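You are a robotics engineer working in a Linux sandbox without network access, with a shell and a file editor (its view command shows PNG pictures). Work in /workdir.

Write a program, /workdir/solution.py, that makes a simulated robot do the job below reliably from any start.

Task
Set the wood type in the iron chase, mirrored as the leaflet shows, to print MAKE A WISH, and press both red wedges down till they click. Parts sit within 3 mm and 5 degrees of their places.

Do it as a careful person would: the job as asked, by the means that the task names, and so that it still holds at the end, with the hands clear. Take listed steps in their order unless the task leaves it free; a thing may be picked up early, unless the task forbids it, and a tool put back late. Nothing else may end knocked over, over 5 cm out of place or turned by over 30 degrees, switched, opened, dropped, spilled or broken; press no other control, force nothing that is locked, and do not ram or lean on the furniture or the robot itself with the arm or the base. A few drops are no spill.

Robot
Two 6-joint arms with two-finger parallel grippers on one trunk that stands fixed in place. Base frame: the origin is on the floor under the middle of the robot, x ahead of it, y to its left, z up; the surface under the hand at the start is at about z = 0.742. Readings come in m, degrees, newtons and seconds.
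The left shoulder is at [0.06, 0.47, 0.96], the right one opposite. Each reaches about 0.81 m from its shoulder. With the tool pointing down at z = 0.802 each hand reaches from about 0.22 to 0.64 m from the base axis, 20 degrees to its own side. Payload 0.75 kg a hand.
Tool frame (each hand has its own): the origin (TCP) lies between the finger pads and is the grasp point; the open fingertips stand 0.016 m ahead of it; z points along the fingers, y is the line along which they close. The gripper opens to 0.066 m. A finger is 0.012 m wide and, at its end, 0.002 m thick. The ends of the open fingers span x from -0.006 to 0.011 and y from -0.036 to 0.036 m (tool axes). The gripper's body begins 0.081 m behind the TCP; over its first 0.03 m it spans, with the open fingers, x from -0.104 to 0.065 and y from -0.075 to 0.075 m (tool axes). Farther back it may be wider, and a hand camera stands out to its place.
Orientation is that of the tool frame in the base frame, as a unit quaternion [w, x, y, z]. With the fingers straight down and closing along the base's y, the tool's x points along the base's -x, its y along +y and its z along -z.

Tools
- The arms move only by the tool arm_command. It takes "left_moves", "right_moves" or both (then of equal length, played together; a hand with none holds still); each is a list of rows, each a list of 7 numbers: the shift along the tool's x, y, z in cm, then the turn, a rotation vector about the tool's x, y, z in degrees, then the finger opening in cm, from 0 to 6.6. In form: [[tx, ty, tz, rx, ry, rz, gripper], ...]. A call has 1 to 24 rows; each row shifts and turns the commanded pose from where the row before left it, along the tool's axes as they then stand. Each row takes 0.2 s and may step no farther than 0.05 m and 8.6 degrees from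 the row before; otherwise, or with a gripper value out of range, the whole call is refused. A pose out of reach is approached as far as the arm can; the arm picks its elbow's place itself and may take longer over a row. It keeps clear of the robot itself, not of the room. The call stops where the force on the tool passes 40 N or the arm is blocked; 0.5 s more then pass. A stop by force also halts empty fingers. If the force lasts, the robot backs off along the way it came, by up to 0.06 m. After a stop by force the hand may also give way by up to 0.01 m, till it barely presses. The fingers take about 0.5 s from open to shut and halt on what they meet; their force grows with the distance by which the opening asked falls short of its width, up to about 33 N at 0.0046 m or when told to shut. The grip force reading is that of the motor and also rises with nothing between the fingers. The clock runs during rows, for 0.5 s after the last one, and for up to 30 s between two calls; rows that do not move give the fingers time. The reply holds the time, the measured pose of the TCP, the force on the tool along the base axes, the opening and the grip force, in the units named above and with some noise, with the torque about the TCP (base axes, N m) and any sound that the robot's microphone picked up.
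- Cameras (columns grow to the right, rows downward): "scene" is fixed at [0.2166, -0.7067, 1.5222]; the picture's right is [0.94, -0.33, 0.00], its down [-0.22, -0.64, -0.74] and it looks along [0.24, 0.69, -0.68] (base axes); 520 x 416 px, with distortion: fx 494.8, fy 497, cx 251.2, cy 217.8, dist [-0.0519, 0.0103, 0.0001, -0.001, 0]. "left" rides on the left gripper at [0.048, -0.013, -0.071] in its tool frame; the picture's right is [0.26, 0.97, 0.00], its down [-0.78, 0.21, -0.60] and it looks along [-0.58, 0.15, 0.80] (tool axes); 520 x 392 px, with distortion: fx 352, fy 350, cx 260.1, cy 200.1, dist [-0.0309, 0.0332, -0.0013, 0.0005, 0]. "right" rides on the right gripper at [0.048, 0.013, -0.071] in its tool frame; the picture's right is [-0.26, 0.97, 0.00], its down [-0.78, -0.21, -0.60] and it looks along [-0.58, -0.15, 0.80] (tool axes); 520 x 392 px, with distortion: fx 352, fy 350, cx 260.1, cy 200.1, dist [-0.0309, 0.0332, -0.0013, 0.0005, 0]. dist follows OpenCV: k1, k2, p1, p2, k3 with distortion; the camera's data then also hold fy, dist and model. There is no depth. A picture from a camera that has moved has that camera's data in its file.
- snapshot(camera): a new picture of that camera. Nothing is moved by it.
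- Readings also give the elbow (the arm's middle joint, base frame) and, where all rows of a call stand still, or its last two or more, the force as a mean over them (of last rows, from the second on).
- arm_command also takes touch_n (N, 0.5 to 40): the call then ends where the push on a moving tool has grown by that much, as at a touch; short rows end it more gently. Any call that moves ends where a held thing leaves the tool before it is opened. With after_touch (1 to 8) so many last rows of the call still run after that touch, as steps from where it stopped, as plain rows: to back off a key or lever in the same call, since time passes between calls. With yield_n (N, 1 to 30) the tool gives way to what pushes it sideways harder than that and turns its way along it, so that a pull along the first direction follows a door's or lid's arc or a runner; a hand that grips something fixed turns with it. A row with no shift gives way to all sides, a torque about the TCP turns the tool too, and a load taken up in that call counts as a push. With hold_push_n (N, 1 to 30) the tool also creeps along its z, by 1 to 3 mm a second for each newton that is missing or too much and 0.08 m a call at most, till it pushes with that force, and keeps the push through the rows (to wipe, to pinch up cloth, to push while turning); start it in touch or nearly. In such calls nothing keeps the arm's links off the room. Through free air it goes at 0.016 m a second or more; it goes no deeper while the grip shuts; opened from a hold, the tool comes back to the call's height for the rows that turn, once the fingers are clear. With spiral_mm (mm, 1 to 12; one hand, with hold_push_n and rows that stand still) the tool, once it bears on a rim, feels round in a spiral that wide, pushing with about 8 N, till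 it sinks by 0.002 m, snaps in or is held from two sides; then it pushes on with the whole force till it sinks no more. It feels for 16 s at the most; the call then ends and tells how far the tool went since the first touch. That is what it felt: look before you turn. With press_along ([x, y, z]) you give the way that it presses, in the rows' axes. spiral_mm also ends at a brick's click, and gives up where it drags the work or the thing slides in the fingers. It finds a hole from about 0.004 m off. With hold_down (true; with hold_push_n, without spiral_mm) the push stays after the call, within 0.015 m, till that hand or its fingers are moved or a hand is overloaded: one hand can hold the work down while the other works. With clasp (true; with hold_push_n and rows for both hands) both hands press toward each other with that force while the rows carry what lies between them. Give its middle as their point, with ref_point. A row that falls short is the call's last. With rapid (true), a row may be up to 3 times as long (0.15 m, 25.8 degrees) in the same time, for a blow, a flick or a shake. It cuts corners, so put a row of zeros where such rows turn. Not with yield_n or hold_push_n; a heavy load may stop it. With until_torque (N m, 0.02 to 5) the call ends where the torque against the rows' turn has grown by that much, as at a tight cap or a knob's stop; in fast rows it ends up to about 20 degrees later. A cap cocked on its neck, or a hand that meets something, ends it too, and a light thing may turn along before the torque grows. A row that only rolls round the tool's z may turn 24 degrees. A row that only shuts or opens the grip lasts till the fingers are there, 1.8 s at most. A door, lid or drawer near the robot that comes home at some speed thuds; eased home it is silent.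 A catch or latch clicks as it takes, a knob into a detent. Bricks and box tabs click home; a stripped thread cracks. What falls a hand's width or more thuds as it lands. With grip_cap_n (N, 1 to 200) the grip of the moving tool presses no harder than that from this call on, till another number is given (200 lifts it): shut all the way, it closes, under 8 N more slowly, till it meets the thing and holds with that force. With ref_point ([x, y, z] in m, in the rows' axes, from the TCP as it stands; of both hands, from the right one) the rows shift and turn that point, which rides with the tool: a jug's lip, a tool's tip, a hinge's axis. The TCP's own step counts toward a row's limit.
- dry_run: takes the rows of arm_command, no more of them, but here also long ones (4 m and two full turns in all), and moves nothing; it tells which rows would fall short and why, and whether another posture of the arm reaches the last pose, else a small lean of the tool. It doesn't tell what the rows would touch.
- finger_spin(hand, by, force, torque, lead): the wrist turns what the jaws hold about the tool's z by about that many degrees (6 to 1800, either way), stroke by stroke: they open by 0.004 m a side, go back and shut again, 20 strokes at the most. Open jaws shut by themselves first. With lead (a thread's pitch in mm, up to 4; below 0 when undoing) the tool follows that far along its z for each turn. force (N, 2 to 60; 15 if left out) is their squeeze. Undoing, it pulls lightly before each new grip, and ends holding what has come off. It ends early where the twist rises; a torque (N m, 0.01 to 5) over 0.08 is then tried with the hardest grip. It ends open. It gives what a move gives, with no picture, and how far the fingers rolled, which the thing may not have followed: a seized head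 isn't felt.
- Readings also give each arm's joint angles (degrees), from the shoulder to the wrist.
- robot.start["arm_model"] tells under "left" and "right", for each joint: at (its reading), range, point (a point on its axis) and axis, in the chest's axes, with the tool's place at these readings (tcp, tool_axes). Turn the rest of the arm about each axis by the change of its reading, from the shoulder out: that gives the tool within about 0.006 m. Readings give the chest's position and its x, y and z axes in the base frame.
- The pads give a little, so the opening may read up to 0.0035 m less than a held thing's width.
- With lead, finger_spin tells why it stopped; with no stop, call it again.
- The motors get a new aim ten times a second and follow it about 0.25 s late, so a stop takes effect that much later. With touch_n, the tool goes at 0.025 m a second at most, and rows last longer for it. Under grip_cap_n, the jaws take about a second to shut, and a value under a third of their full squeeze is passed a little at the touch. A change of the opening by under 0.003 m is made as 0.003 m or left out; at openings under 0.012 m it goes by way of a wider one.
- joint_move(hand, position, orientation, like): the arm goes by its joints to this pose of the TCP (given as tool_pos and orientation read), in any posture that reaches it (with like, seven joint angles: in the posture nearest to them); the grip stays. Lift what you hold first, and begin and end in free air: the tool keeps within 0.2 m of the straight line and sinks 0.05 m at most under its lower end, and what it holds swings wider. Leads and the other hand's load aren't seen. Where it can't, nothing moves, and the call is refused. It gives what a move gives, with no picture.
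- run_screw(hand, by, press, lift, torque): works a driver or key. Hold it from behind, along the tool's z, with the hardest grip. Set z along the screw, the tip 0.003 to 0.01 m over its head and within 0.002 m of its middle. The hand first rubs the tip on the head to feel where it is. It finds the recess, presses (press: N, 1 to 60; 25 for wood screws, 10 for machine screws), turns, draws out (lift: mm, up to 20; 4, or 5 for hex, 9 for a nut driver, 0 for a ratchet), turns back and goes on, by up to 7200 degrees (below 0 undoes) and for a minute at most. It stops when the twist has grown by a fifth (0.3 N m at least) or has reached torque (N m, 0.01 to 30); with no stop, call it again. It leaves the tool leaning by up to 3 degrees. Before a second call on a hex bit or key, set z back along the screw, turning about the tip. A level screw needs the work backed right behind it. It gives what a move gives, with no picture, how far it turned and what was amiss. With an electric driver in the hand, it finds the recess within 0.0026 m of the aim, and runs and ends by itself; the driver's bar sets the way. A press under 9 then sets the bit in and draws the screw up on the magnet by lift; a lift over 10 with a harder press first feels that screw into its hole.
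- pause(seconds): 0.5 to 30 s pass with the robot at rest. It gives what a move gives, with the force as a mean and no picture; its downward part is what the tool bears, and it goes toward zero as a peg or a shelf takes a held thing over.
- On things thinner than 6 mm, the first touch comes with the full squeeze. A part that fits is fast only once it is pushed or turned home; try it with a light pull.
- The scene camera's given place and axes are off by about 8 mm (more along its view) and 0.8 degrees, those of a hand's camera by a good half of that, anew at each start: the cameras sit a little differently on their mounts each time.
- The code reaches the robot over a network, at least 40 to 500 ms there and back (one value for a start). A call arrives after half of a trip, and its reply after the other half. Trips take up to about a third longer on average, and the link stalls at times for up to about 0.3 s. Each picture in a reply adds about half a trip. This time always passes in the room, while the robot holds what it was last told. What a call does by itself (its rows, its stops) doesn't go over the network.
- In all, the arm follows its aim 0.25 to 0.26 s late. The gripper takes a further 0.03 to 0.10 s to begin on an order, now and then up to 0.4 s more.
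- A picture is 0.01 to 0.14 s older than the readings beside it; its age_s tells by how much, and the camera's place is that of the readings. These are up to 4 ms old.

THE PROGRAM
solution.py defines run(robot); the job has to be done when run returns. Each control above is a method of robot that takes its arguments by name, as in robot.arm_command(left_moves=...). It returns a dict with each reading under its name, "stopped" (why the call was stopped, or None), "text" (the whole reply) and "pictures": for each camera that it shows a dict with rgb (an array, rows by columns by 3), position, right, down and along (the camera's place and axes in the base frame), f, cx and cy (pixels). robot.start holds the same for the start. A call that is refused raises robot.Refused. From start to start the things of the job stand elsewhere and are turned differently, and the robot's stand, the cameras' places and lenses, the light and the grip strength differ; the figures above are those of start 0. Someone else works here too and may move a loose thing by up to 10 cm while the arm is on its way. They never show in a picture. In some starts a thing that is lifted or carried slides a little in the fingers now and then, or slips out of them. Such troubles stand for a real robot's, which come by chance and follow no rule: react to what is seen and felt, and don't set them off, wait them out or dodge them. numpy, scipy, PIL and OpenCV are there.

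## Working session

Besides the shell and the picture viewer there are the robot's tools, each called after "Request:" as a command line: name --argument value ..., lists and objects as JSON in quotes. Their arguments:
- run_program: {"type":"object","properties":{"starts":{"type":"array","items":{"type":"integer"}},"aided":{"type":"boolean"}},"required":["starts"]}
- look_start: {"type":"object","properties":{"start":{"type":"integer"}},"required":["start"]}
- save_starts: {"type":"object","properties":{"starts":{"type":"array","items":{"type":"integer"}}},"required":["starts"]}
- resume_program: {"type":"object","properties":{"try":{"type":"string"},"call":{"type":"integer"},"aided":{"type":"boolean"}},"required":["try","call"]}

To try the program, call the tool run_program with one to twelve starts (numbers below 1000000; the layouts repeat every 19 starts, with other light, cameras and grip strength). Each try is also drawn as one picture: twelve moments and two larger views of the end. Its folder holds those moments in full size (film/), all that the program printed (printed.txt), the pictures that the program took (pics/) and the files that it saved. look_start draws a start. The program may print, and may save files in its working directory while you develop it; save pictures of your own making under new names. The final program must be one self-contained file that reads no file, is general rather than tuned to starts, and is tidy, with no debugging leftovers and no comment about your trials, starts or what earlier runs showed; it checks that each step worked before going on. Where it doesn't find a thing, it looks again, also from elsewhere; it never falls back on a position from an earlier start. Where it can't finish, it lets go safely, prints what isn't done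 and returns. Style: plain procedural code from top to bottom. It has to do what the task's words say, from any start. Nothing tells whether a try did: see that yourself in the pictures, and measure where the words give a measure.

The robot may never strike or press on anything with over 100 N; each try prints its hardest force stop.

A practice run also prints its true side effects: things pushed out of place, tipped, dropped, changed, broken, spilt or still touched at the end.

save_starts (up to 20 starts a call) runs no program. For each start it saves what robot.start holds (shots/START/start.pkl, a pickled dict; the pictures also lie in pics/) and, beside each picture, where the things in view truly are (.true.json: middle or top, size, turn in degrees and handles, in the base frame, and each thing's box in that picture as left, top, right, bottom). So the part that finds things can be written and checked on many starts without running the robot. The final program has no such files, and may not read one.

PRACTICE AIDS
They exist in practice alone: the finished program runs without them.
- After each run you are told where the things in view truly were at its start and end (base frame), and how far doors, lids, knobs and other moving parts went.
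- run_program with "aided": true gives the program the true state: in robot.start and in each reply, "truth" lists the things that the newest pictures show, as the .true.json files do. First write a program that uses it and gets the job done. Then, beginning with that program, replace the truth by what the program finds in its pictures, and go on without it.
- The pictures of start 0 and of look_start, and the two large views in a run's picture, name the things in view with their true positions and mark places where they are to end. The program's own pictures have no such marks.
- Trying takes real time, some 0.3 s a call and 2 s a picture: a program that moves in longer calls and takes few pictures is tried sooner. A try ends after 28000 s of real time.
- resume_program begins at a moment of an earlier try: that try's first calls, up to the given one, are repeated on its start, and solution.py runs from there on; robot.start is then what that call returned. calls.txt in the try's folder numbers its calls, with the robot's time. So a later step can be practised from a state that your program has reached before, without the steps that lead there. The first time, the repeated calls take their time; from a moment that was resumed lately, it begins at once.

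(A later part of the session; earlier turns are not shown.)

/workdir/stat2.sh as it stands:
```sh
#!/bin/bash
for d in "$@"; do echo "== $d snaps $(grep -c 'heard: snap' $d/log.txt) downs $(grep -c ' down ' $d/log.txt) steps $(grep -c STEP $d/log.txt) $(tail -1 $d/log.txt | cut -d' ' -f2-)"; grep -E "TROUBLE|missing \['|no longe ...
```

Request:
run_program --starts '[100,101,102,103,104,105,106,107,108,109,110,111]'

```text
start 100: the program ran to its end; ended at 1074 s after 572 calls; force stops 0; side effects: none; picture: runs/016_start100/film.png
truly, at the start (base frame, m): letter m block middle [0.569, -0.146, 0.764], turned -85.0 degrees; letter a block middle [0.504, 0.009, 0.764], turned 91.0 degrees; letter k block middle [0.488, -0.105, 0.764], turned -127.0 degrees; letter e block middle [0.36, -0.246, 0.754], turned -83.0 degrees; blank spacer block middle [0.359, -0.084, 0.753], turned -20.0 degrees; letter a block middle [0.569, -0.208, 0.764], turned -85.0 degrees; star block middle [0.498, -0.312, 0.754], turned -14.0 degrees; letter w block middle [0.374, -0.146, 0.754], turned 131.0 degrees; letter i block middle [0.43, -0.053, 0.764], turned 72.0 degrees; letter s block middle [0.569, -0.022, 0.764], turned -91.0 degrees; letter h block middle [0.374, 0.015, 0.754], turned 28.0 degrees; exclamation mark block middle [0.569, -0.084, 0.764], turned 92.0 degrees; red wedge middle [0.451, -0.161, 0.76], turned 85.0 degrees; red wedge middle [0.515, -0.19, 0.76], turned -58.0 degrees; iron chase middle [0.524, 0.185, 0.75], turned -90.0 degrees; type tray middle [0.504, -0.115, 0.75], turned -90.0 degrees
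truly, at the end (base frame, m): letter m block middle [0.553, 0.119, 0.758], turned -90.0 degrees; letter a block middle [0.552, 0.237, 0.758], turned -90.0 degrees; letter k block middle [0.553, 0.176, 0.758], turned -90.0 degrees; letter e block middle [0.553, 0.2, 0.758], turned -90.0 degrees; blank spacer block middle [0.553, 0.217, 0.757], turned -90.0 degrees; letter a block middle [0.553, 0.149, 0.758], turned -90.0 degrees; star block middle [0.495, 0.121, 0.758], turned -90.0 degrees; letter w block middle [0.496, 0.157, 0.758], turned -90.0 degrees; letter i block middle [0.496, 0.182, 0.758], turned 90.0 degrees; letter s block middle [0.495, 0.2, 0.758], turned -90.0 degrees; letter h block middle [0.496, 0.224, 0.758], turned -90.0 degrees; exclamation mark block middle [0.495, 0.244, 0.758], turned -90.0 degrees; red wedge middle [0.552, 0.26, 0.761], turned -90.0 degrees; red wedge middle [0.495, 0.26, 0.761], turned 90.0 degrees; folded blue t-shirt middle [0.469, 0.471, 0.773], turned -89.0 degrees; folded blue t-shirt middle [0.479, 0.475, 0.752], turned -91.0 degrees

start 101: the program ran to its end; ended at 1028 s after 574 calls; force stops 0; side effects: none; picture: runs/016_start101/film.png
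truly, at the start (base frame, m): letter m block middle [0.469, -0.096, 0.764], turned -85.0 degrees; letter a block middle [0.404, 0.059, 0.764], turned 91.0 degrees; letter k block middle [0.369, -0.259, 0.754], turned -68.0 degrees; letter e block middle [0.392, -0.064, 0.764], turned -15.0 degrees; blank spacer block middle [0.336, -0.159, 0.763], turned 168.0 degrees; letter a block middle [0.469, -0.158, 0.764], turned -85.0 degrees; star block middle [0.273, -0.086, 0.754], turned -153.0 degrees; letter w block middle [0.25, -0.166, 0.754], turned -155.0 degrees; letter i block middle [0.435, -0.259, 0.754], turned -26.0 degrees; letter s block middle [0.469, 0.028, 0.764], turned -91.0 degrees; letter h block middle [0.331, 0.05, 0.764], turned 169.0 degrees; exclamation mark block middle [0.469, -0.034, 0.764], turned 92.0 degrees; red wedge middle [0.327, -0.048, 0.76], turned 36.0 degrees; red wedge middle [0.316, -0.254, 0.75], turned -175.0 degrees; iron chase middle [0.424, 0.235, 0.75], turned -90.0 degrees; type tray middle [0.404, -0.065, 0.75], turned -90.0 degrees
truly, at the end (base frame, m): letter m block middle [0.452, 0.169, 0.758], turned -90.0 degrees; letter a block middle [0.453, 0.199, 0.758], turned -90.0 degrees; letter k block middle [0.452, 0.225, 0.758], turned -90.0 degrees; letter e block middle [0.453, 0.249, 0.758], turned -90.0 degrees; blank spacer block middle [0.453, 0.267, 0.757], turned -90.0 degrees; letter a block middle [0.453, 0.287, 0.758], turned -90.0 degrees; star block middle [0.396, 0.17, 0.758], turned -90.0 degrees; letter w block middle [0.395, 0.207, 0.758], turned -90.0 degrees; letter i block middle [0.396, 0.231, 0.758], turned -90.0 degrees; letter s block middle [0.395, 0.249, 0.758], turned -90.0 degrees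; letter h block middle [0.396, 0.274, 0.758], turned -90.0 degrees; exclamation mark block middle [0.396, 0.293, 0.758], turned -90.0 degrees; red wedge middle [0.453, 0.309, 0.761], turned 90.0 degrees; red wedge middle [0.396, 0.309, 0.761], turned 91.0 degrees; folded blue t-shirt middle [0.369, 0.52, 0.773], turned -89.0 degrees; folded blue t-shirt middle [0.379, 0.524, 0.752], turned -91.0 degrees

start 102: the program ran to its end; ended at 957 s after 585 calls; force stops 0; side effects: none; picture: runs/016_start102/film.png
truly, at the start (base frame, m): letter m block middle [0.519, -0.146, 0.764], turned -85.0 degrees; letter a block middle [0.454, 0.009, 0.764], turned 91.0 degrees; letter k block middle [0.434, -0.218, 0.764], turned 144.0 degrees; letter e block middle [0.322, -0.056, 0.754], turned 68.0 degrees; blank spacer block middle [0.362, -0.166, 0.763], turned 1.0 degrees; letter a block middle [0.519, -0.208, 0.764], turned -85.0 degrees; star block middle [0.322, -0.139, 0.754], turned -180.0 degrees; letter w block middle [0.446, -0.083, 0.764], turned 9.0 degrees; letter i block middle [0.468, -0.313, 0.754], turned -48.0 degrees; letter s block middle [0.519, -0.022, 0.764], turned -91.0 degrees; letter h block middle [0.375, 0.095, 0.754], turned 107.0 degrees; exclamation mark block middle [0.519, -0.084, 0.764], turned 92.0 degrees; red wedge middle [0.397, -0.161, 0.76], turned 176.0 degrees; red wedge middle [0.317, -0.228, 0.75], turned -156.0 degrees; iron chase middle [0.474, 0.185, 0.75], turned -90.0 degrees; type tray middle [0.454, -0.115, 0.75], turned -90.0 degrees
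truly, at the end (base frame, m): letter m block middle [0.503, 0.119, 0.758], turned -90.0 degrees; letter a block middle [0.503, 0.149, 0.758], turned -90.0 degrees; letter k block middle [0.503, 0.175, 0.758], turned -90.0 degrees; letter e block middle [0.503, 0.199, 0.758], turned -90.0 degrees; blank spacer block middle [0.503, 0.217, 0.757], turned 90.0 degrees; letter a block middle [0.503, 0.237, 0.758], turned -90.0 degrees; star block middle [0.446, 0.12, 0.758], turned -90.0 degrees; letter w block middle [0.446, 0.156, 0.758], turned -90.0 degrees; letter i block middle [0.446, 0.181, 0.758], turned 90.0 degrees; letter s block middle [0.446, 0.199, 0.758], turned -90.0 degrees; letter h block middle [0.446, 0.223, 0.758], turned -90.0 degrees; exclamation mark block middle [0.446, 0.243, 0.758], turned -90.0 degrees; red wedge middle [0.503, 0.259, 0.761], turned -90.0 degrees; red wedge middle [0.446, 0.259, 0.761], turned -91.0 degrees; folded blue t-shirt middle [0.419, 0.47, 0.773], turned -89.0 degrees; purple album page middle [0.524, -0.455, 0.756], turned -90.0 degrees

start 103: the program ran to its end; ended at 896 s after 544 calls; force stops 0; side effects: none; picture: runs/016_start103/film.png
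truly, at the start (base frame, m): letter m block middle [0.519, -0.046, 0.764], turned -85.0 degrees; letter a block middle [0.454, 0.109, 0.764], turned 91.0 degrees; letter k block middle [0.318, -0.04, 0.754], turned 55.0 degrees; letter e block middle [0.389, 0.047, 0.764], turned 93.0 degrees; blank spacer block middle [0.397, -0.084, 0.763], turned -15.0 degrees; letter a block middle [0.519, -0.108, 0.764], turned -85.0 degrees; star block middle [0.471, -0.212, 0.754], turned -160.0 degrees; letter w block middle [0.316, 0.027, 0.754], turned -143.0 degrees; letter i block middle [0.447, 0.051, 0.764], turned 107.0 degrees; letter s block middle [0.519, 0.078, 0.764], turned -91.0 degrees; letter h block middle [0.376, 0.107, 0.764], turned 123.0 degrees; exclamation mark block middle [0.519, 0.016, 0.764], turned 92.0 degrees; red wedge middle [0.439, -0.088, 0.76], turned -136.0 degrees; red wedge middle [0.394, -0.148, 0.76], turned 160.0 degrees; type tray middle [0.454, -0.015, 0.75], turned -90.0 degrees; purple album page middle [0.524, -0.355, 0.756], turned -90.0 degrees
truly, at the end (base frame, m): letter m block middle [0.503, 0.219, 0.758], turned -90.0 degrees; letter a block middle [0.503, 0.249, 0.758], turned -90.0 degrees; letter k block middle [0.503, 0.275, 0.758], turned -90.0 degrees; letter e block middle [0.503, 0.299, 0.758], turned -90.0 degrees; blank spacer block middle [0.503, 0.317, 0.757], turned -90.0 degrees; letter a block middle [0.502, 0.337, 0.758], turned -90.0 degrees; star block middle [0.446, 0.22, 0.758], turned -90.0 degrees; letter w block middle [0.446, 0.257, 0.758], turned -90.0 degrees; letter i block middle [0.445, 0.281, 0.758], turned 90.0 degrees; letter s block middle [0.445, 0.299, 0.758], turned -90.0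 degrees; letter h block middle [0.445, 0.324, 0.758], turned -90.0 degrees; exclamation mark block middle [0.445, 0.344, 0.758], turned -89.0 degrees; red wedge middle [0.503, 0.359, 0.761], turned 90.0 degrees; red wedge middle [0.446, 0.359, 0.761], turned -90.0 degrees; folded blue t-shirt middle [0.419, 0.57, 0.773], turned -89.0 degrees; iron chase middle [0.474, 0.285, 0.75], turned -90.0 degrees

start 104: the program ran to its end; ended at 968 s after 546 calls; force stops 0; side effects: none; picture: runs/016_start104/film.png
truly, at the start (base frame, m): letter m block middle [0.519, -0.096, 0.764], turned -85.0 degrees; letter a block middle [0.454, 0.059, 0.764], turned 91.0 degrees; letter k block middle [0.293, -0.147, 0.754], turned -169.0 degrees; letter e block middle [0.375, -0.041, 0.764], turned 71.0 degrees; blank spacer block middle [0.297, -0.037, 0.753], turned 56.0 degrees; letter a block middle [0.519, -0.158, 0.764], turned -85.0 degrees; star block middle [0.389, -0.127, 0.764], turned -86.0 degrees; letter w block middle [0.463, -0.051, 0.764], turned -82.0 degrees; letter i block middle [0.454, -0.127, 0.764], turned -95.0 degrees; letter s block middle [0.519, 0.028, 0.764], turned -91.0 degrees; letter h block middle [0.337, 0.112, 0.754], turned 128.0 degrees; exclamation mark block middle [0.519, -0.034, 0.764], turned 92.0 degrees; red wedge middle [0.463, -0.168, 0.76], turned 151.0 degrees; red wedge middle [0.401, -0.25, 0.75], turned -111.0 degrees; type tray middle [0.454, -0.065, 0.75], turned -90.0 degrees; iron chase middle [0.474, 0.235, 0.75], turned -90.0 degrees
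truly, at the end (base frame, m): letter m block middle [0.503, 0.169, 0.758], turned -90.0 degrees; letter a block middle [0.503, 0.199, 0.758], turned -90.0 degrees; letter k block middle [0.503, 0.225, 0.758], turned -90.0 degrees; letter e block middle [0.503, 0.249, 0.758], turned -90.0 degrees; blank spacer block middle [0.502, 0.267, 0.757], turned 90.0 degrees; letter a block middle [0.503, 0.287, 0.758], turned -90.0 degrees; star block middle [0.446, 0.17, 0.758], turned -90.0 degrees; letter w block middle [0.445, 0.207, 0.758], turned -90.0 degrees; letter i block middle [0.445, 0.231, 0.758], turned -90.0 degrees; letter s block middle [0.446, 0.249, 0.758], turned -90.0 degrees; letter h block middle [0.445, 0.274, 0.758], turned 90.0 degrees; exclamation mark block middle [0.445, 0.294, 0.758], turned -90.0 degrees; red wedge middle [0.502, 0.309, 0.761], turned -90.0 degrees; red wedge middle [0.445, 0.309, 0.761], turned -90.0 degrees; folded blue t-shirt middle [0.419, 0.52, 0.773], turned -89.0 degrees; purple album page middle [0.524, -0.405, 0.756], turned -90.0 degrees

start 105: the program ran to its end; ended at 962 s after 541 calls; force stops 0; side effects: none; picture: runs/016_start105/film.png
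truly, at the start (base frame, m): letter m block middle [0.519, -0.146, 0.764], turned -85.0 degrees; letter a block middle [0.454, 0.009, 0.764], turned 91.0 degrees; letter k block middle [0.434, -0.309, 0.754], turned 138.0 degrees; letter e block middle [0.457, -0.254, 0.764], turned 153.0 degrees; blank spacer block middle [0.384, -0.194, 0.763], turned -108.0 degrees; letter a block middle [0.519, -0.208, 0.764], turned -85.0 degrees; star block middle [0.306, -0.23, 0.754], turned -32.0 degrees; letter w block middle [0.315, -0.05, 0.754], turned 132.0 degrees; letter i block middle [0.312, -0.172, 0.754], turned 141.0 degrees; letter s block middle [0.519, -0.022, 0.764], turned -91.0 degrees; letter h block middle [0.33, 0.035, 0.754], turned -86.0 degrees; exclamation mark block middle [0.519, -0.084, 0.764], turned 92.0 degrees; red wedge middle [0.404, -0.148, 0.76], turned 159.0 degrees; red wedge middle [0.454, -0.143, 0.76], turned 111.0 degrees; purple album page middle [0.524, -0.455, 0.756], turned -90.0 degrees; type tray middle [0.454, -0.115, 0.75], turned -90.0 degrees
truly, at the end (base frame, m): letter m block middle [0.503, 0.119, 0.758], turned -90.0 degrees; letter a block middle [0.502, 0.149, 0.758], turned -90.0 degrees; letter k block middle [0.503, 0.175, 0.758], turned -90.0 degrees; letter e block middle [0.503, 0.199, 0.758], turned -90.0 degrees; blank spacer block middle [0.502, 0.217, 0.757], turned 90.0 degrees; letter a block middle [0.503, 0.237, 0.758], turned -90.0 degrees; star block middle [0.446, 0.12, 0.758], turned -90.0 degrees; letter w block middle [0.446, 0.157, 0.758], turned -90.0 degrees; letter i block middle [0.446, 0.181, 0.758], turned 90.0 degrees; letter s block middle [0.445, 0.199, 0.758], turned -90.0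 degrees; letter h block middle [0.446, 0.224, 0.758], turned 90.0 degrees; exclamation mark block middle [0.445, 0.243, 0.758], turned -90.0 degrees; red wedge middle [0.445, 0.259, 0.761], turned -90.0 degrees; red wedge middle [0.502, 0.259, 0.761], turned 90.0 degrees; folded blue t-shirt middle [0.419, 0.47, 0.773], turned -89.0 degrees; folded blue t-shirt middle [0.429, 0.474, 0.752], turned -91.0 degrees

start 106: the program ran to its end; ended at 1017 s after 556 calls; force stops 0; side effects: none; picture: runs/016_start106/film.png
truly, at the start (base frame, m): letter m block middle [0.519, -0.046, 0.764], turned -85.0 degrees; letter a block middle [0.454, 0.109, 0.764], turned 91.0 degrees; letter k block middle [0.415, -0.032, 0.764], turned 167.0 degrees; letter e block middle [0.49, -0.199, 0.754], turned -4.0 degrees; blank spacer block middle [0.373, -0.026, 0.763], turned 23.0 degrees; letter a block middle [0.519, -0.108, 0.764], turned -85.0 degrees; star block middle [0.389, 0.058, 0.764], turned 4.0 degrees; letter w block middle [0.313, -0.109, 0.754], turned -67.0 degrees; letter i block middle [0.462, -0.011, 0.764], turned -153.0 degrees; letter s block middle [0.519, 0.078, 0.764], turned -91.0 degrees; letter h block middle [0.344, 0.183, 0.754], turned -55.0 degrees; exclamation mark block middle [0.519, 0.016, 0.764], turned 92.0 degrees; red wedge middle [0.449, -0.206, 0.75], turned -70.0 degrees; red wedge middle [0.323, 0.011, 0.75], turned -22.0 degrees; iron chase middle [0.474, 0.285, 0.75], turned -90.0 degrees; type tray middle [0.454, -0.015, 0.75], turned -90.0 degrees
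truly, at the end (base frame, m): letter m block middle [0.503, 0.219, 0.758], turned -90.0 degrees; letter a block middle [0.503, 0.249, 0.758], turned -90.0 degrees; letter k block middle [0.503, 0.275, 0.758], turned -90.0 degrees; letter e block middle [0.503, 0.299, 0.758], turned -90.0 degrees; blank spacer block middle [0.503, 0.317, 0.757], turned -90.0 degrees; letter a block middle [0.503, 0.337, 0.758], turned -90.0 degrees; star block middle [0.446, 0.22, 0.758], turned -90.0 degrees; letter w block middle [0.446, 0.257, 0.758], turned -90.0 degrees; letter i block middle [0.446, 0.281, 0.758], turned -90.0 degrees; letter s block middle [0.446, 0.299, 0.758], turned -90.0 degrees; letter h block middle [0.446, 0.324, 0.758], turned -90.0 degrees; exclamation mark block middle [0.446, 0.343, 0.758], turned -90.0 degrees; red wedge middle [0.446, 0.359, 0.761], turned -90.0 degrees; red wedge middle [0.503, 0.359, 0.761], turned 90.0 degrees; folded blue t-shirt middle [0.419, 0.57, 0.773], turned -89.0 degrees; iron chase middle [0.474, 0.285, 0.75], turned -90.0 degrees

start 107: the program ran to its end; ended at 1050 s after 598 calls; force stops 0; side effects: none; picture: runs/016_start107/film.png
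truly, at the start (base frame, m): letter m block middle [0.519, -0.096, 0.764], turned -85.0 degrees; letter a block middle [0.454, 0.059, 0.764], turned 91.0 degrees; letter k block middle [0.341, -0.256, 0.754], turned -172.0 degrees; letter e block middle [0.383, -0.063, 0.764], turned -79.0 degrees; blank spacer block middle [0.313, -0.001, 0.753], turned -119.0 degrees; letter a block middle [0.519, -0.158, 0.764], turned -85.0 degrees; star block middle [0.453, -0.177, 0.764], turned 111.0 degrees; letter w block middle [0.464, -0.034, 0.764], turned -122.0 degrees; letter i block middle [0.299, -0.088, 0.754], turned 45.0 degrees; letter s block middle [0.519, 0.028, 0.764], turned -91.0 degrees; letter h block middle [0.341, 0.136, 0.754], turned 173.0 degrees; exclamation mark block middle [0.519, -0.034, 0.764], turned 92.0 degrees; red wedge middle [0.39, -0.204, 0.76], turned 69.0 degrees; red wedge middle [0.326, -0.154, 0.75], turned -130.0 degrees; purple album page middle [0.524, -0.405, 0.756], turned -90.0 degrees; type tray middle [0.454, -0.065, 0.75], turned -90.0 degrees
truly, at the end (base frame, m): letter m block middle [0.503, 0.168, 0.758], turned -90.0 degrees; letter a block middle [0.504, 0.198, 0.758], turned -90.0 degrees; letter k block middle [0.503, 0.225, 0.758], turned -90.0 degrees; letter e block middle [0.503, 0.249, 0.758], turned -90.0 degrees; blank spacer block middle [0.503, 0.266, 0.757], turned -90.0 degrees; letter a block middle [0.504, 0.286, 0.758], turned -90.0 degrees; star block middle [0.446, 0.17, 0.758], turned -90.0 degrees; letter w block middle [0.447, 0.207, 0.758], turned -90.0 degrees; letter i block middle [0.446, 0.231, 0.758], turned 90.0 degrees; letter s block middle [0.447, 0.249, 0.758], turned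 -90.0 degrees; letter h block middle [0.447, 0.274, 0.758], turned 90.0 degrees; exclamation mark block middle [0.447, 0.293, 0.758], turned -90.0 degrees; red wedge middle [0.503, 0.309, 0.761], turned -90.0 degrees; red wedge middle [0.446, 0.309, 0.761], turned -90.0 degrees; folded blue t-shirt middle [0.419, 0.52, 0.773], turned -89.0 degrees; folded blue t-shirt middle [0.429, 0.524, 0.752], turned -91.0 degrees

start 108: the program ran to its end; ended at 1014 s after 602 calls; force stops 0; side effects: none; picture: runs/016_start108/film.png
truly, at the start (base frame, m): letter m block middle [0.569, -0.046, 0.764], turned -85.0 degrees; letter a block middle [0.504, 0.109, 0.764], turned 91.0 degrees; letter k block middle [0.361, -0.142, 0.754], turned 122.0 degrees; letter e block middle [0.515, -0.21, 0.754], turned -122.0 degrees; blank spacer block middle [0.371, 0.064, 0.753], turned -102.0 degrees; letter a block middle [0.569, -0.108, 0.764], turned -85.0 degrees; star block middle [0.439, -0.077, 0.764], turned -86.0 degrees; letter w block middle [0.352, -0.073, 0.754], turned 134.0 degrees; letter i block middle [0.503, -0.102, 0.764], turned -143.0 degrees; letter s block middle [0.569, 0.078, 0.764], turned -91.0 degrees; letter h block middle [0.45, 0.12, 0.764], turned -179.0 degrees; exclamation mark block middle [0.569, 0.016, 0.764], turned 92.0 degrees; red wedge middle [0.539, -0.154, 0.76], turned -85.0 degrees; red wedge middle [0.462, -0.205, 0.75], turned -73.0 degrees; type tray middle [0.504, -0.015, 0.75], turned -90.0 degrees
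truly, at the end (base frame, m): letter m block middle [0.553, 0.219, 0.758], turned -90.0 degrees; letter a block middle [0.553, 0.249, 0.758], turned -90.0 degrees; letter k block middle [0.553, 0.275, 0.758], turned -90.0 degrees; letter e block middle [0.553, 0.299, 0.758], turned -90.0 degrees; blank spacer block middle [0.553, 0.317, 0.757], turned 90.0 degrees; letter a block middle [0.553, 0.337, 0.758], turned -90.0 degrees; star block middle [0.496, 0.22, 0.758], turned -90.0 degrees; letter w block middle [0.496, 0.257, 0.758], turned -90.0 degrees; letter i block middle [0.496, 0.281, 0.758], turned 90.0 degrees; letter s block middle [0.496, 0.299, 0.758], turned -90.0 degrees; letter h block middle [0.496, 0.324, 0.758], turned 90.0 degrees; exclamation mark block middle [0.496, 0.344, 0.758], turned -90.0 degrees; red wedge middle [0.496, 0.359, 0.761], turned -90.0 degrees; red wedge middle [0.553, 0.359, 0.761], turned 90.0 degrees; folded blue t-shirt middle [0.469, 0.57, 0.773], turned -89.0 degrees; folded blue t-shirt middle [0.479, 0.574, 0.752], turned -91.0 degrees

start 109: the program ran to its end; ended at 977 s after 596 calls; force stops 0; side effects: none; picture: runs/016_start109/film.png
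truly, at the start (base frame, m): letter m block middle [0.519, -0.096, 0.764], turned -85.0 degrees; letter a block middle [0.454, 0.059, 0.764], turned 91.0 degrees; letter k block middle [0.318, -0.238, 0.754], turned -87.0 degrees; letter e block middle [0.292, -0.087, 0.754], turned 169.0 degrees; blank spacer block middle [0.389, -0.007, 0.763], turned 21.0 degrees; letter a block middle [0.519, -0.158, 0.764], turned -85.0 degrees; star block middle [0.419, -0.165, 0.764], turned -174.0 degrees; letter w block middle [0.424, -0.253, 0.754], turned 157.0 degrees; letter i block middle [0.364, -0.257, 0.754], turned 158.0 degrees; letter s block middle [0.519, 0.028, 0.764], turned -91.0 degrees; letter h block middle [0.389, 0.059, 0.764], turned -90.0 degrees; exclamation mark block middle [0.519, -0.034, 0.764], turned 92.0 degrees; red wedge middle [0.325, 0.005, 0.75], turned 13.0 degrees; red wedge middle [0.441, -0.045, 0.76], turned 138.0 degrees; type tray middle [0.454, -0.065, 0.75], turned -90.0 degrees; iron chase middle [0.474, 0.235, 0.75], turned -90.0 degrees
truly, at the end (base frame, m): letter m block middle [0.502, 0.169, 0.758], turned -90.0 degrees; letter a block middle [0.503, 0.199, 0.758], turned -90.0 degrees; letter k block middle [0.503, 0.225, 0.758], turned -90.0 degrees; letter e block middle [0.503, 0.249, 0.758], turned -90.0 degrees; blank spacer block middle [0.503, 0.267, 0.757], turned -90.0 degrees; letter a block middle [0.503, 0.287, 0.758], turned -90.0 degrees; star block middle [0.446, 0.17, 0.758], turned -90.0 degrees; letter w block middle [0.446, 0.207, 0.758], turned -90.0 degrees; letter i block middle [0.446, 0.231, 0.758], turned -90.0 degrees; letter s block middle [0.446, 0.249, 0.758], turned -90.0 degrees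; letter h block middle [0.446, 0.274, 0.758], turned 90.0 degrees; exclamation mark block middle [0.446, 0.294, 0.758], turned -90.0 degrees; red wedge middle [0.503, 0.309, 0.761], turned -90.0 degrees; red wedge middle [0.446, 0.309, 0.761], turned 90.0 degrees; purple album page middle [0.524, -0.405, 0.756], turned -90.0 degrees; iron chase middle [0.474, 0.235, 0.75], turned -90.0 degrees

start 110: the program ran to its end; ended at 1325 s after 777 calls; force stops 0; side effects: none; picture: runs/016_start110/film.png
truly, at the start (base frame, m): letter m block middle [0.519, -0.146, 0.764], turned -85.0 degrees; letter a block middle [0.454, 0.009, 0.764], turned 91.0 degrees; letter k block middle [0.492, -0.314, 0.754], turned 86.0 degrees; letter e block middle [0.428, -0.051, 0.764], turned 177.0 degrees; blank spacer block middle [0.298, -0.222, 0.753], turned 138.0 degrees; letter a block middle [0.519, -0.208, 0.764], turned -85.0 degrees; star block middle [0.405, -0.119, 0.764], turned -89.0 degrees; letter w block middle [0.438, -0.306, 0.754], turned -60.0 degrees; letter i block middle [0.467, -0.211, 0.764], turned 27.0 degrees; letter s block middle [0.519, -0.022, 0.764], turned -91.0 degrees; letter h block middle [0.389, 0.009, 0.764], turned -90.0 degrees; exclamation mark block middle [0.519, -0.084, 0.764], turned 92.0 degrees; red wedge middle [0.312, -0.152, 0.75], turned 155.0 degrees; red wedge middle [0.321, -0.074, 0.75], turned -47.0 degrees; iron chase middle [0.474, 0.185, 0.75], turned -90.0 degrees; type tray middle [0.454, -0.115, 0.75], turned -90.0 degrees
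truly, at the end (base frame, m): letter m block middle [0.503, 0.119, 0.758], turned -90.0 degrees; letter a block middle [0.503, 0.149, 0.758], turned -90.0 degrees; letter k block middle [0.503, 0.175, 0.758], turned -90.0 degrees; letter e block middle [0.502, 0.199, 0.758], turned -90.0 degrees; blank spacer block middle [0.503, 0.217, 0.757], turned -90.0 degrees; letter a block middle [0.503, 0.237, 0.758], turned -90.0 degrees; star block middle [0.446, 0.12, 0.758], turned -90.0 degrees; letter w block middle [0.446, 0.157, 0.758], turned -90.0 degrees; letter i block middle [0.445, 0.181, 0.758], turned -90.0 degrees; letter s block middle [0.445, 0.199, 0.758], turned 90.0 degrees; letter h block middle [0.446, 0.224, 0.758], turned -90.0 degrees; exclamation mark block middle [0.445, 0.244, 0.758], turned -90.0 degrees; red wedge middle [0.446, 0.259, 0.761], turned 90.0 degrees; red wedge middle [0.503, 0.26, 0.761], turned 91.0 degrees; folded blue t-shirt middle [0.419, 0.47, 0.773], turned -89.0 degrees; folded blue t-shirt middle [0.429, 0.475, 0.752], turned -91.0 degrees

start 111: the program ran to its end; ended at 948 s after 546 calls; force stops 0; side effects: none; picture: runs/016_start111/film.png
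truly, at the start (base frame, m): letter m block middle [0.519, -0.046, 0.764], turned -85.0 degrees; letter a block middle [0.454, 0.109, 0.764], turned 91.0 degrees; letter k block middle [0.32, -0.148, 0.754], turned 51.0 degrees; letter e block middle [0.326, -0.031, 0.754], turned -162.0 degrees; blank spacer block middle [0.409, 0.034, 0.763], turned 104.0 degrees; letter a block middle [0.519, -0.108, 0.764], turned -85.0 degrees; star block middle [0.457, -0.21, 0.754], turned -73.0 degrees; letter w block middle [0.299, 0.033, 0.754], turned 50.0 degrees; letter i block middle [0.329, -0.2, 0.754], turned -136.0 degrees; letter s block middle [0.519, 0.078, 0.764], turned -91.0 degrees; letter h block middle [0.353, 0.188, 0.754], turned 117.0 degrees; exclamation mark block middle [0.519, 0.016, 0.764], turned 92.0 degrees; red wedge middle [0.398, -0.024, 0.76], turned 90.0 degrees; red wedge middle [0.412, -0.15, 0.76], turned -95.0 degrees; iron chase middle [0.474, 0.285, 0.75], turned -90.0 degrees; type tray middle [0.454, -0.015, 0.75], turned -90.0 degrees
truly, at the end (base frame, m): letter m block middle [0.503, 0.219, 0.758], turned -90.0 degrees; letter a block middle [0.503, 0.249, 0.758], turned -90.0 degrees; letter k block middle [0.503, 0.275, 0.758], turned -90.0 degrees; letter e block middle [0.502, 0.299, 0.758], turned -90.0 degrees; blank spacer block middle [0.502, 0.317, 0.757], turned 90.0 degrees; letter a block middle [0.502, 0.337, 0.758], turned -90.0 degrees; star block middle [0.446, 0.22, 0.758], turned -90.0 degrees; letter w block middle [0.445, 0.257, 0.758], turned -90.0 degrees; letter i block middle [0.446, 0.281, 0.758], turned 90.0 degrees; letter s block middle [0.446, 0.299, 0.758], turned -90.0 degrees; letter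 h block middle [0.446, 0.324, 0.758], turned 90.0 degrees; exclamation mark block middle [0.445, 0.343, 0.758], turned -90.0 degrees; red wedge middle [0.503, 0.359, 0.761], turned -90.0 degrees; red wedge middle [0.446, 0.359, 0.761], turned -90.0 degrees; folded blue t-shirt middle [0.419, 0.57, 0.773], turned -89.0 degrees; folded blue t-shirt middle [0.429, 0.574, 0.752], turned -91.0 degrees
```

```bash
cd /workdir; N=14 W=140 ./stat2.sh runs/016_start*; tail -n 3 runs/016_start*/printed.txt | grep -v '^$' | head -50
```

```text
== runs/016_start100 snaps 2 downs 18 steps 25 real 872 cpu 50
== runs/016_start101 snaps 2 downs 15 steps 29 real 828 cpu 54
== runs/016_start102 snaps 2 downs 21 steps 28 real 788 cpu 51
[183] no longer clear
== runs/016_start103 snaps 2 downs 18 steps 23 real 744 cpu 49
[463] TROUBLE the fingers did not close on the part
== runs/016_start104 snaps 2 downs 15 steps 25 real 783 cpu 50
== runs/016_start105 snaps 2 downs 17 steps 26 real 795 cpu 52
== runs/016_start106 snaps 2 downs 22 steps 26 real 834 cpu 54
[60] no longer clear
== runs/016_start107 snaps 2 downs 17 steps 37 real 860 cpu 59
[480] no longer clear
[484] no longer clear
[488] no longer clear
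[492] no longer clear
[496] no longer clear
[500] no longer clear
[504] no longer clear
[508] no longer clear
[512] no longer clear
[516] no longer clear
[520] no longer clear
[524] no longer clear
== runs/016_start108 snaps 2 downs 20 steps 27 real 832 cpu 51
== runs/016_start109 snaps 2 downs 17 steps 27 real 797 cpu 50
[347] TROUBLE the left hand does not get to its place
== runs/016_start110 snaps 2 downs 17 steps 38 real 1031 cpu 60
== runs/016_start111 snaps 2 downs 18 steps 26 real 777 cpu 49
==> runs/016_start100/printed.txt <==
==> runs/016_start101/printed.txt <==
==> runs/016_start102/printed.txt <==
==> runs/016_start103/printed.txt <==
==> runs/016_start104/printed.txt <==
==> runs/016_start105/printed.txt <==
==> runs/016_start106/printed.txt <==
==> runs/016_start107/printed.txt <==
==> runs/016_start108/printed.txt <==
==> runs/016_start109/printed.txt <==
==> runs/016_start110/printed.txt <==
==> runs/016_start111/printed.txt <==
```

View /workdir/runs/016_start110/film.png

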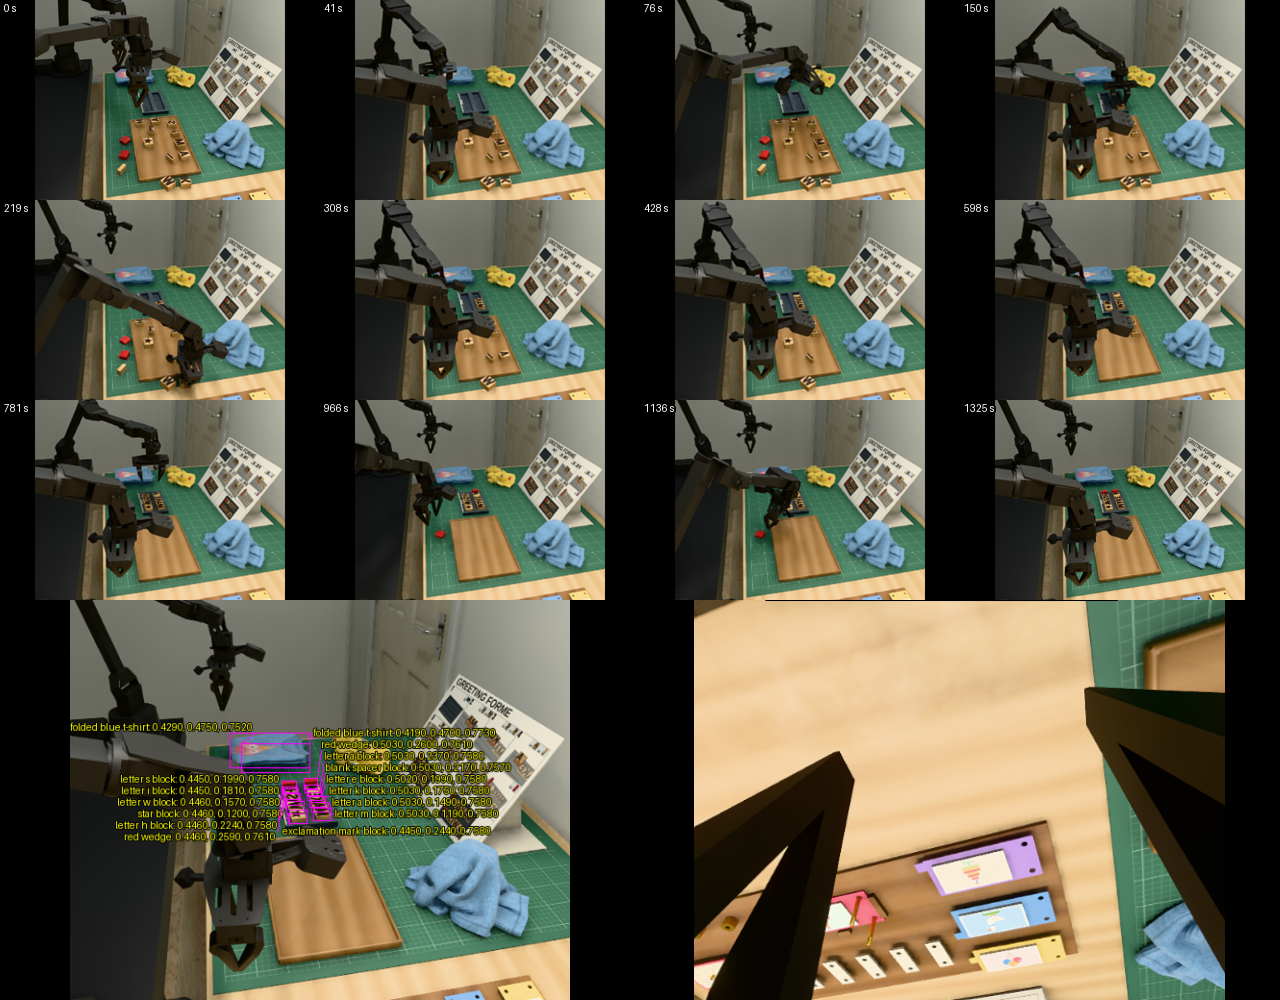

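```bash
cd /workdir; echo 107; sed -n '/^\[47[0-9]\]/,/^\[54[0-9]\]/p' runs/016_start107/log.txt | grep -v settle | cut -c1-150 | head -60; echo 110; grep "STEP\|taper" runs/016_start110/log.txt | cut -c1-150 | tail -22
```

```text
107
[470]   pressed 2 12.5 [ 0.1  0.1 -0.1]
[471]   pressed 3 15.7 [ 0.1  0.2 -0.2]
[472]   pressed 4 17.7 [ 0.1  0.2 -0.2]
[473]   pressed 5 19.7 [ 0.1  0.2 -0.3]
[474]    >> arm_command None ['heard: snap']
[474]   pressed 6 22.6 [ 0.   0.2 -1.1]
[476] STEP wedge right  9.7 (0.0, 0) [ 313.  -169.5  750.6] -> [ 390.7 -100.5  760. ]
[480]     again wedge 0.74 1.47 [-0.6 -0.4 -0.2]
[480] no longer clear
[480] STEP wedge right  9.5 (0.0, 0) [ 312.4 -170.   750.6] -> [ 390.7 -100.5  760. ]
[484]     again wedge 0.64 1.47 [0.6 0.6 0. ]
[484] no longer clear
[484] STEP wedge right  9.7 (0.0, 0) [ 313.  -169.4  750.6] -> [ 390.7 -100.5  760. ]
[488]     again wedge 0.75 1.47 [-0.7 -0.3 -0.1]
[488] no longer clear
[488] STEP wedge right  9.5 (0.0, 0) [ 312.3 -169.6  750.6] -> [ 390.7 -100.5  760. ]
[492]     again wedge 0.64 1.47 [0.7 0.2 0.1]
[492] no longer clear
[492] STEP wedge right  9.7 (0.0, 0) [ 313.  -169.4  750.6] -> [ 390.7 -100.5  760. ]
[496]     again wedge 0.73 1.38 [-0.8 -0.1 -0.1]
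[496] no longer clear
[496] STEP wedge right  9.5 (0.0, 0) [ 312.2 -169.5  750.6] -> [ 390.7 -100.5  760. ]
[500]     again wedge 0.72 1.34 [ 0.7  0.1 -0.6]
[500] no longer clear
[500] STEP wedge right  9.7 (0.0, 0) [ 312.9 -169.5  750.6] -> [ 390.7 -100.5  760. ]
[504]     again wedge 0.74 1.38 [-0.7 -0.   0.6]
[504] no longer clear
[504] STEP wedge right  9.5 (0.0, 0) [ 312.2 -169.5  750.6] -> [ 390.7 -100.5  760. ]
[508]     again wedge 0.72 1.34 [ 0.8  0.1 -0.6]
[508] no longer clear
[508] STEP wedge right  9.7 (0.0, 0) [ 312.9 -169.4  750.6] -> [ 390.7 -100.5  760. ]
[512]     again wedge 0.73 1.38 [-0.7 -0.3  0.6]
[512] no longer clear
[512] STEP wedge right  9.5 (0.0, 0) [ 312.3 -169.6  750.6] -> [ 390.7 -100.5  760. ]
[516]     again wedge 0.71 1.34 [ 0.7  0.1 -0.5]
[516] no longer clear
[516] STEP wedge right  9.7 (0.0, 0) [ 313.  -169.5  750.6] -> [ 390.7 -100.5  760. ]
[520]     again wedge 0.72 1.38 [-0.5 -0.1  0.6]
[520] no longer clear
[520] STEP wedge right  9.5 (0.0, 0) [ 312.5 -169.6  750.6] -> [ 390.7 -100.5  760. ]
[524]     again wedge 0.7 1.34 [ 0.3  0.1 -0.6]
[524] no longer clear
[524] STEP wedge right  9.7 (0.0, 0) [ 312.8 -169.5  750.6] -> [ 390.7 -100.5  760. ]
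[528]     again wedge 0.72 1.38 [-0.3 -0.1  0.4]
[530]   at grasp [-0.8 -0.5  0.4]
[531]   width 28.9 30.000000000000004
[536]   load 0.68 0 [-0.3  0.3  1.  -0.2  0.  -0.4]
[537]   put [-0.2 -1.4 -0.4] 9.19783717371281
[546] taper [0.63, 0.55]
110
[552] taper [0.71, 0.59]
[552] STEP wedge right  8.6 (0.0, 0) [290.6 -49.5 750. ] -> [290.2 -49.9 750. ]
[571] taper [0.74, 0.59]
[571] STEP wedge right  8.6 (0.0, 0) [289.3 -51.  749.7] -> [290.2 -49.9 750. ]
[590] taper [0.72, 0.59]
[590] STEP wedge right  8.6 (0.0, 0) [288.7 -49.3 749.8] -> [290.2 -49.9 750. ]
[609] taper [0.72, 0.59]
[609] STEP wedge right  8.6 (0.0, 0) [289.5 -49.4 749.8] -> [290.2 -49.9 750. ]
[628] taper [0.72, 0.58]
[628] STEP wedge right  8.6 (0.0, 0) [289.2 -49.7 750. ] -> [290.2 -49.9 750. ]
[647] taper [0.71, 0.56]
[647] STEP wedge right  8.6 (0.0, 0) [290.8 -48.7 749.8] -> [290.2 -49.9 750. ]
[666] taper [0.71, 0.56]
[666] STEP wedge right  8.6 (0.0, 0) [289.5 -49.1 749.9] -> [290.2 -49.9 750. ]
[686] taper [0.7, 0.59]
[686] STEP wedge right  8.6 (0.0, 0) [290.2 -48.7 750.1] -> [290.2 -49.9 750. ]
[705] taper [0.71, 0.58]
[705] STEP wedge right  8.6 (0.0, 0) [290.2 -48.2 750. ] -> [290.2 -49.9 750. ]
[724] taper [0.72, 0.6]
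[724] STEP wedge left  5.7 (0.0, 0) [289.9 -48.5 749.7] -> [350.2 110.1 757. ]
[744] taper [0.49, 0.27]
[744] STEP wedge left final 0.6 (0.0, 0) [351.9 109.9 757.2] -> [0. 0. 0.]
```

```bash
cd /workdir; echo 103; grep -B14 -A22 "TROUBLE" runs/016_start103/log.txt | cut -c1-150; echo 109;  grep -B14 -A16 "TROUBLE" runs/016_start109/log.txt | cut -c1-150
```

```text
103
[438]     settle [ 0.8  0.6 -0.8] [-0.  -0.1  0.4]
[439]   at grasp [ 0.2 -0.3 -0.1]
[439]     settle [-0.2  0.3  0.1] [ 0.1  0.1 -0.2]
[440]   width 31.8 33.0
[445]   load 0.49 0 [-0.4  0.1  0.7 -0.1 -0.  -0.6]
[446]   put [ 0.6 -0.5 -0.5] 8.462473269272962
[455] taper [0.63, 0.56]
[455] STEP wedge left  5.9 (0.0, 0) [390.  -49.1 760.4] -> [389.7  70.8 767. ]
[459]     again wedge 0.45 1.51 [ 0.5 -1.  -0. ]
[460]     settle [-1.8  0.   0.5] [-0.3  0.  -0.3]
[461]     settle [-0.7  0.4  0.2] [-0.1  0.1  0.1]
[462]   at grasp [0.7 0.7 0.3]
[462]     settle [-0.7 -0.7 -0.3] [-0.2  0.   0.1]
[463]   width 0.0 33.0
[463] TROUBLE the fingers did not close on the part
[476] missing []
[483] taper [0.66, 0.54]
[483] STEP wedge left  6.1 (0.0, 0) [ 397.5 -104.9  760. ] -> [389.7  70.8 767. ]
[487]     again wedge 0.57 1.51 [ 0.2 -0.6  0.2]
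[488]     settle [-1.5 -0.2 -0.3] [-0.3  0.2  0.2]
[489]     settle [-1.7 -0.4  0.8] [-0.2  0.2 -0.2]
[490]     settle [0.6 0.1 0.3] [-0.2  0.2 -0. ]
[491]   at grasp [ 0.5  0.  -0.1]
[491]     settle [-0.5 -0.   0.1] [-0.3  0.3  0. ]
[492]   width 31.8 33.0
[496]   load 0.41 0 [-0.1  0.3  0.   0.1 -0.  -0.2]
[497]   put [-0.2  0.5 -0.6] 11.776605949070817
[506] taper [0.64, 0.34]
[506] STEP wedge left final 0.8 (0.0, 0) [389.7  71.8 766.5] -> [0. 0. 0.]
[509]     again wedge 0.62 1.74 [0. 0. 0.]
[510]     settle [ 0.5  0.8 -2.3] [-0.2 -0.1 -0.2]
[511]   at grasp [-0.4 -0.6  0.6]
[511]     settle [ 0.4  0.6 -0.6] [-0.2 -0.1 -0.2]
[512]   width 31.8 33.0
[515]   load 0.65 0 [-0.1  0.3  0.9  0.1 -0.   0.5]
[515]     chase 0.53 0.62 [ 0.9 -1.1  0.1]
[516]     settle [ 0.8  0.5 -1.7] [-0.1  0.1  0. ]
109
[332]   down [ 0.3 -1.2  5.1] spare 5.2 16.0 aside -0.3
[334]   load 0.75 0 [ 0.2  0.2 -0.4  0.1 -0.1 -0.3]
[334]     chase 0.53 0.24 [-0.1 -0.1 -0.1]
[335]     settle [-0.4 -0.1 -1.3] [-0.3  0.2  0.5]
[336]   down [ 0.4 -0.2  0.3] spare 5.7 4.2 aside -1.3
[337]   slid [ 1.  -6.8  0.1]
[340]     chase 0.63 0.34 [-0.2 -0.1  0.6]
[340]   in slot I 0.84 [-1.7  0.3  0.9  0.   1.5  0.5]
[340] STEP S left final 1.7 (0.0, 0) [505.3  13.1 762.6] -> [0. 0. 0.]
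[343]     again S 0.74 1.0 [-0.6  0.  -0.1]
[343]     again ! 0.0 0.0 [0. 0. 0.]
[344]     settle [ 4.3 -0.3  4.4] [-0.5 -0.5  0.6]
[345]     settle [-1.   2.1 -2.9] [0.2 0.5 0.3]
[346]     settle [1.2 0.1 2.1] [-0.2  0.1  0.2]
[347] TROUBLE the left hand does not get to its place
[356]     again H 0.65 1.49 [-0.3 -0.3 -0.2]
[356]     again ! 0.68 2.83 [0.3 0.2 0.2]
[356]     again wedge 0.65 1.51 [0. 0. 0.]
[356] missing []
[356] STEP S left final 1.7 (0.0, 0) [505.3  12.9 762.8] -> [0. 0. 0.]
[360]     again S 0.75 1.0 [-0.7  0.3  0.1]
[360]     again ! 0.0 0.0 [0. 0. 0.]
[361]     settle [1.7 0.1 2.8] [-0.2  0.1  0.4]
[362]     settle [-0.8  2.2 -5.2] [0.2 0.3 0.6]
[363]     settle [ 1.7 -0.3  2.8] [-0.1 -0.3  0.2]
[365]   at grasp [-2.9  0.9 -5.2]
[365]     settle [ 2.9 -0.9  5.2] [-0.2 -0.5  0.4]
[367]   width 33.099999999999994 34.00000000000001
[370]   load 0.71 0 [ 1.7 -0.  -2.3  0.  -0.2  0.1]
[370]     chase 0.5 0.33 [ 0.3 -0.3 -0.1]
[371]     settle [-0.1 -1.4 -0.4] [-0.1  0.   0.7]
```

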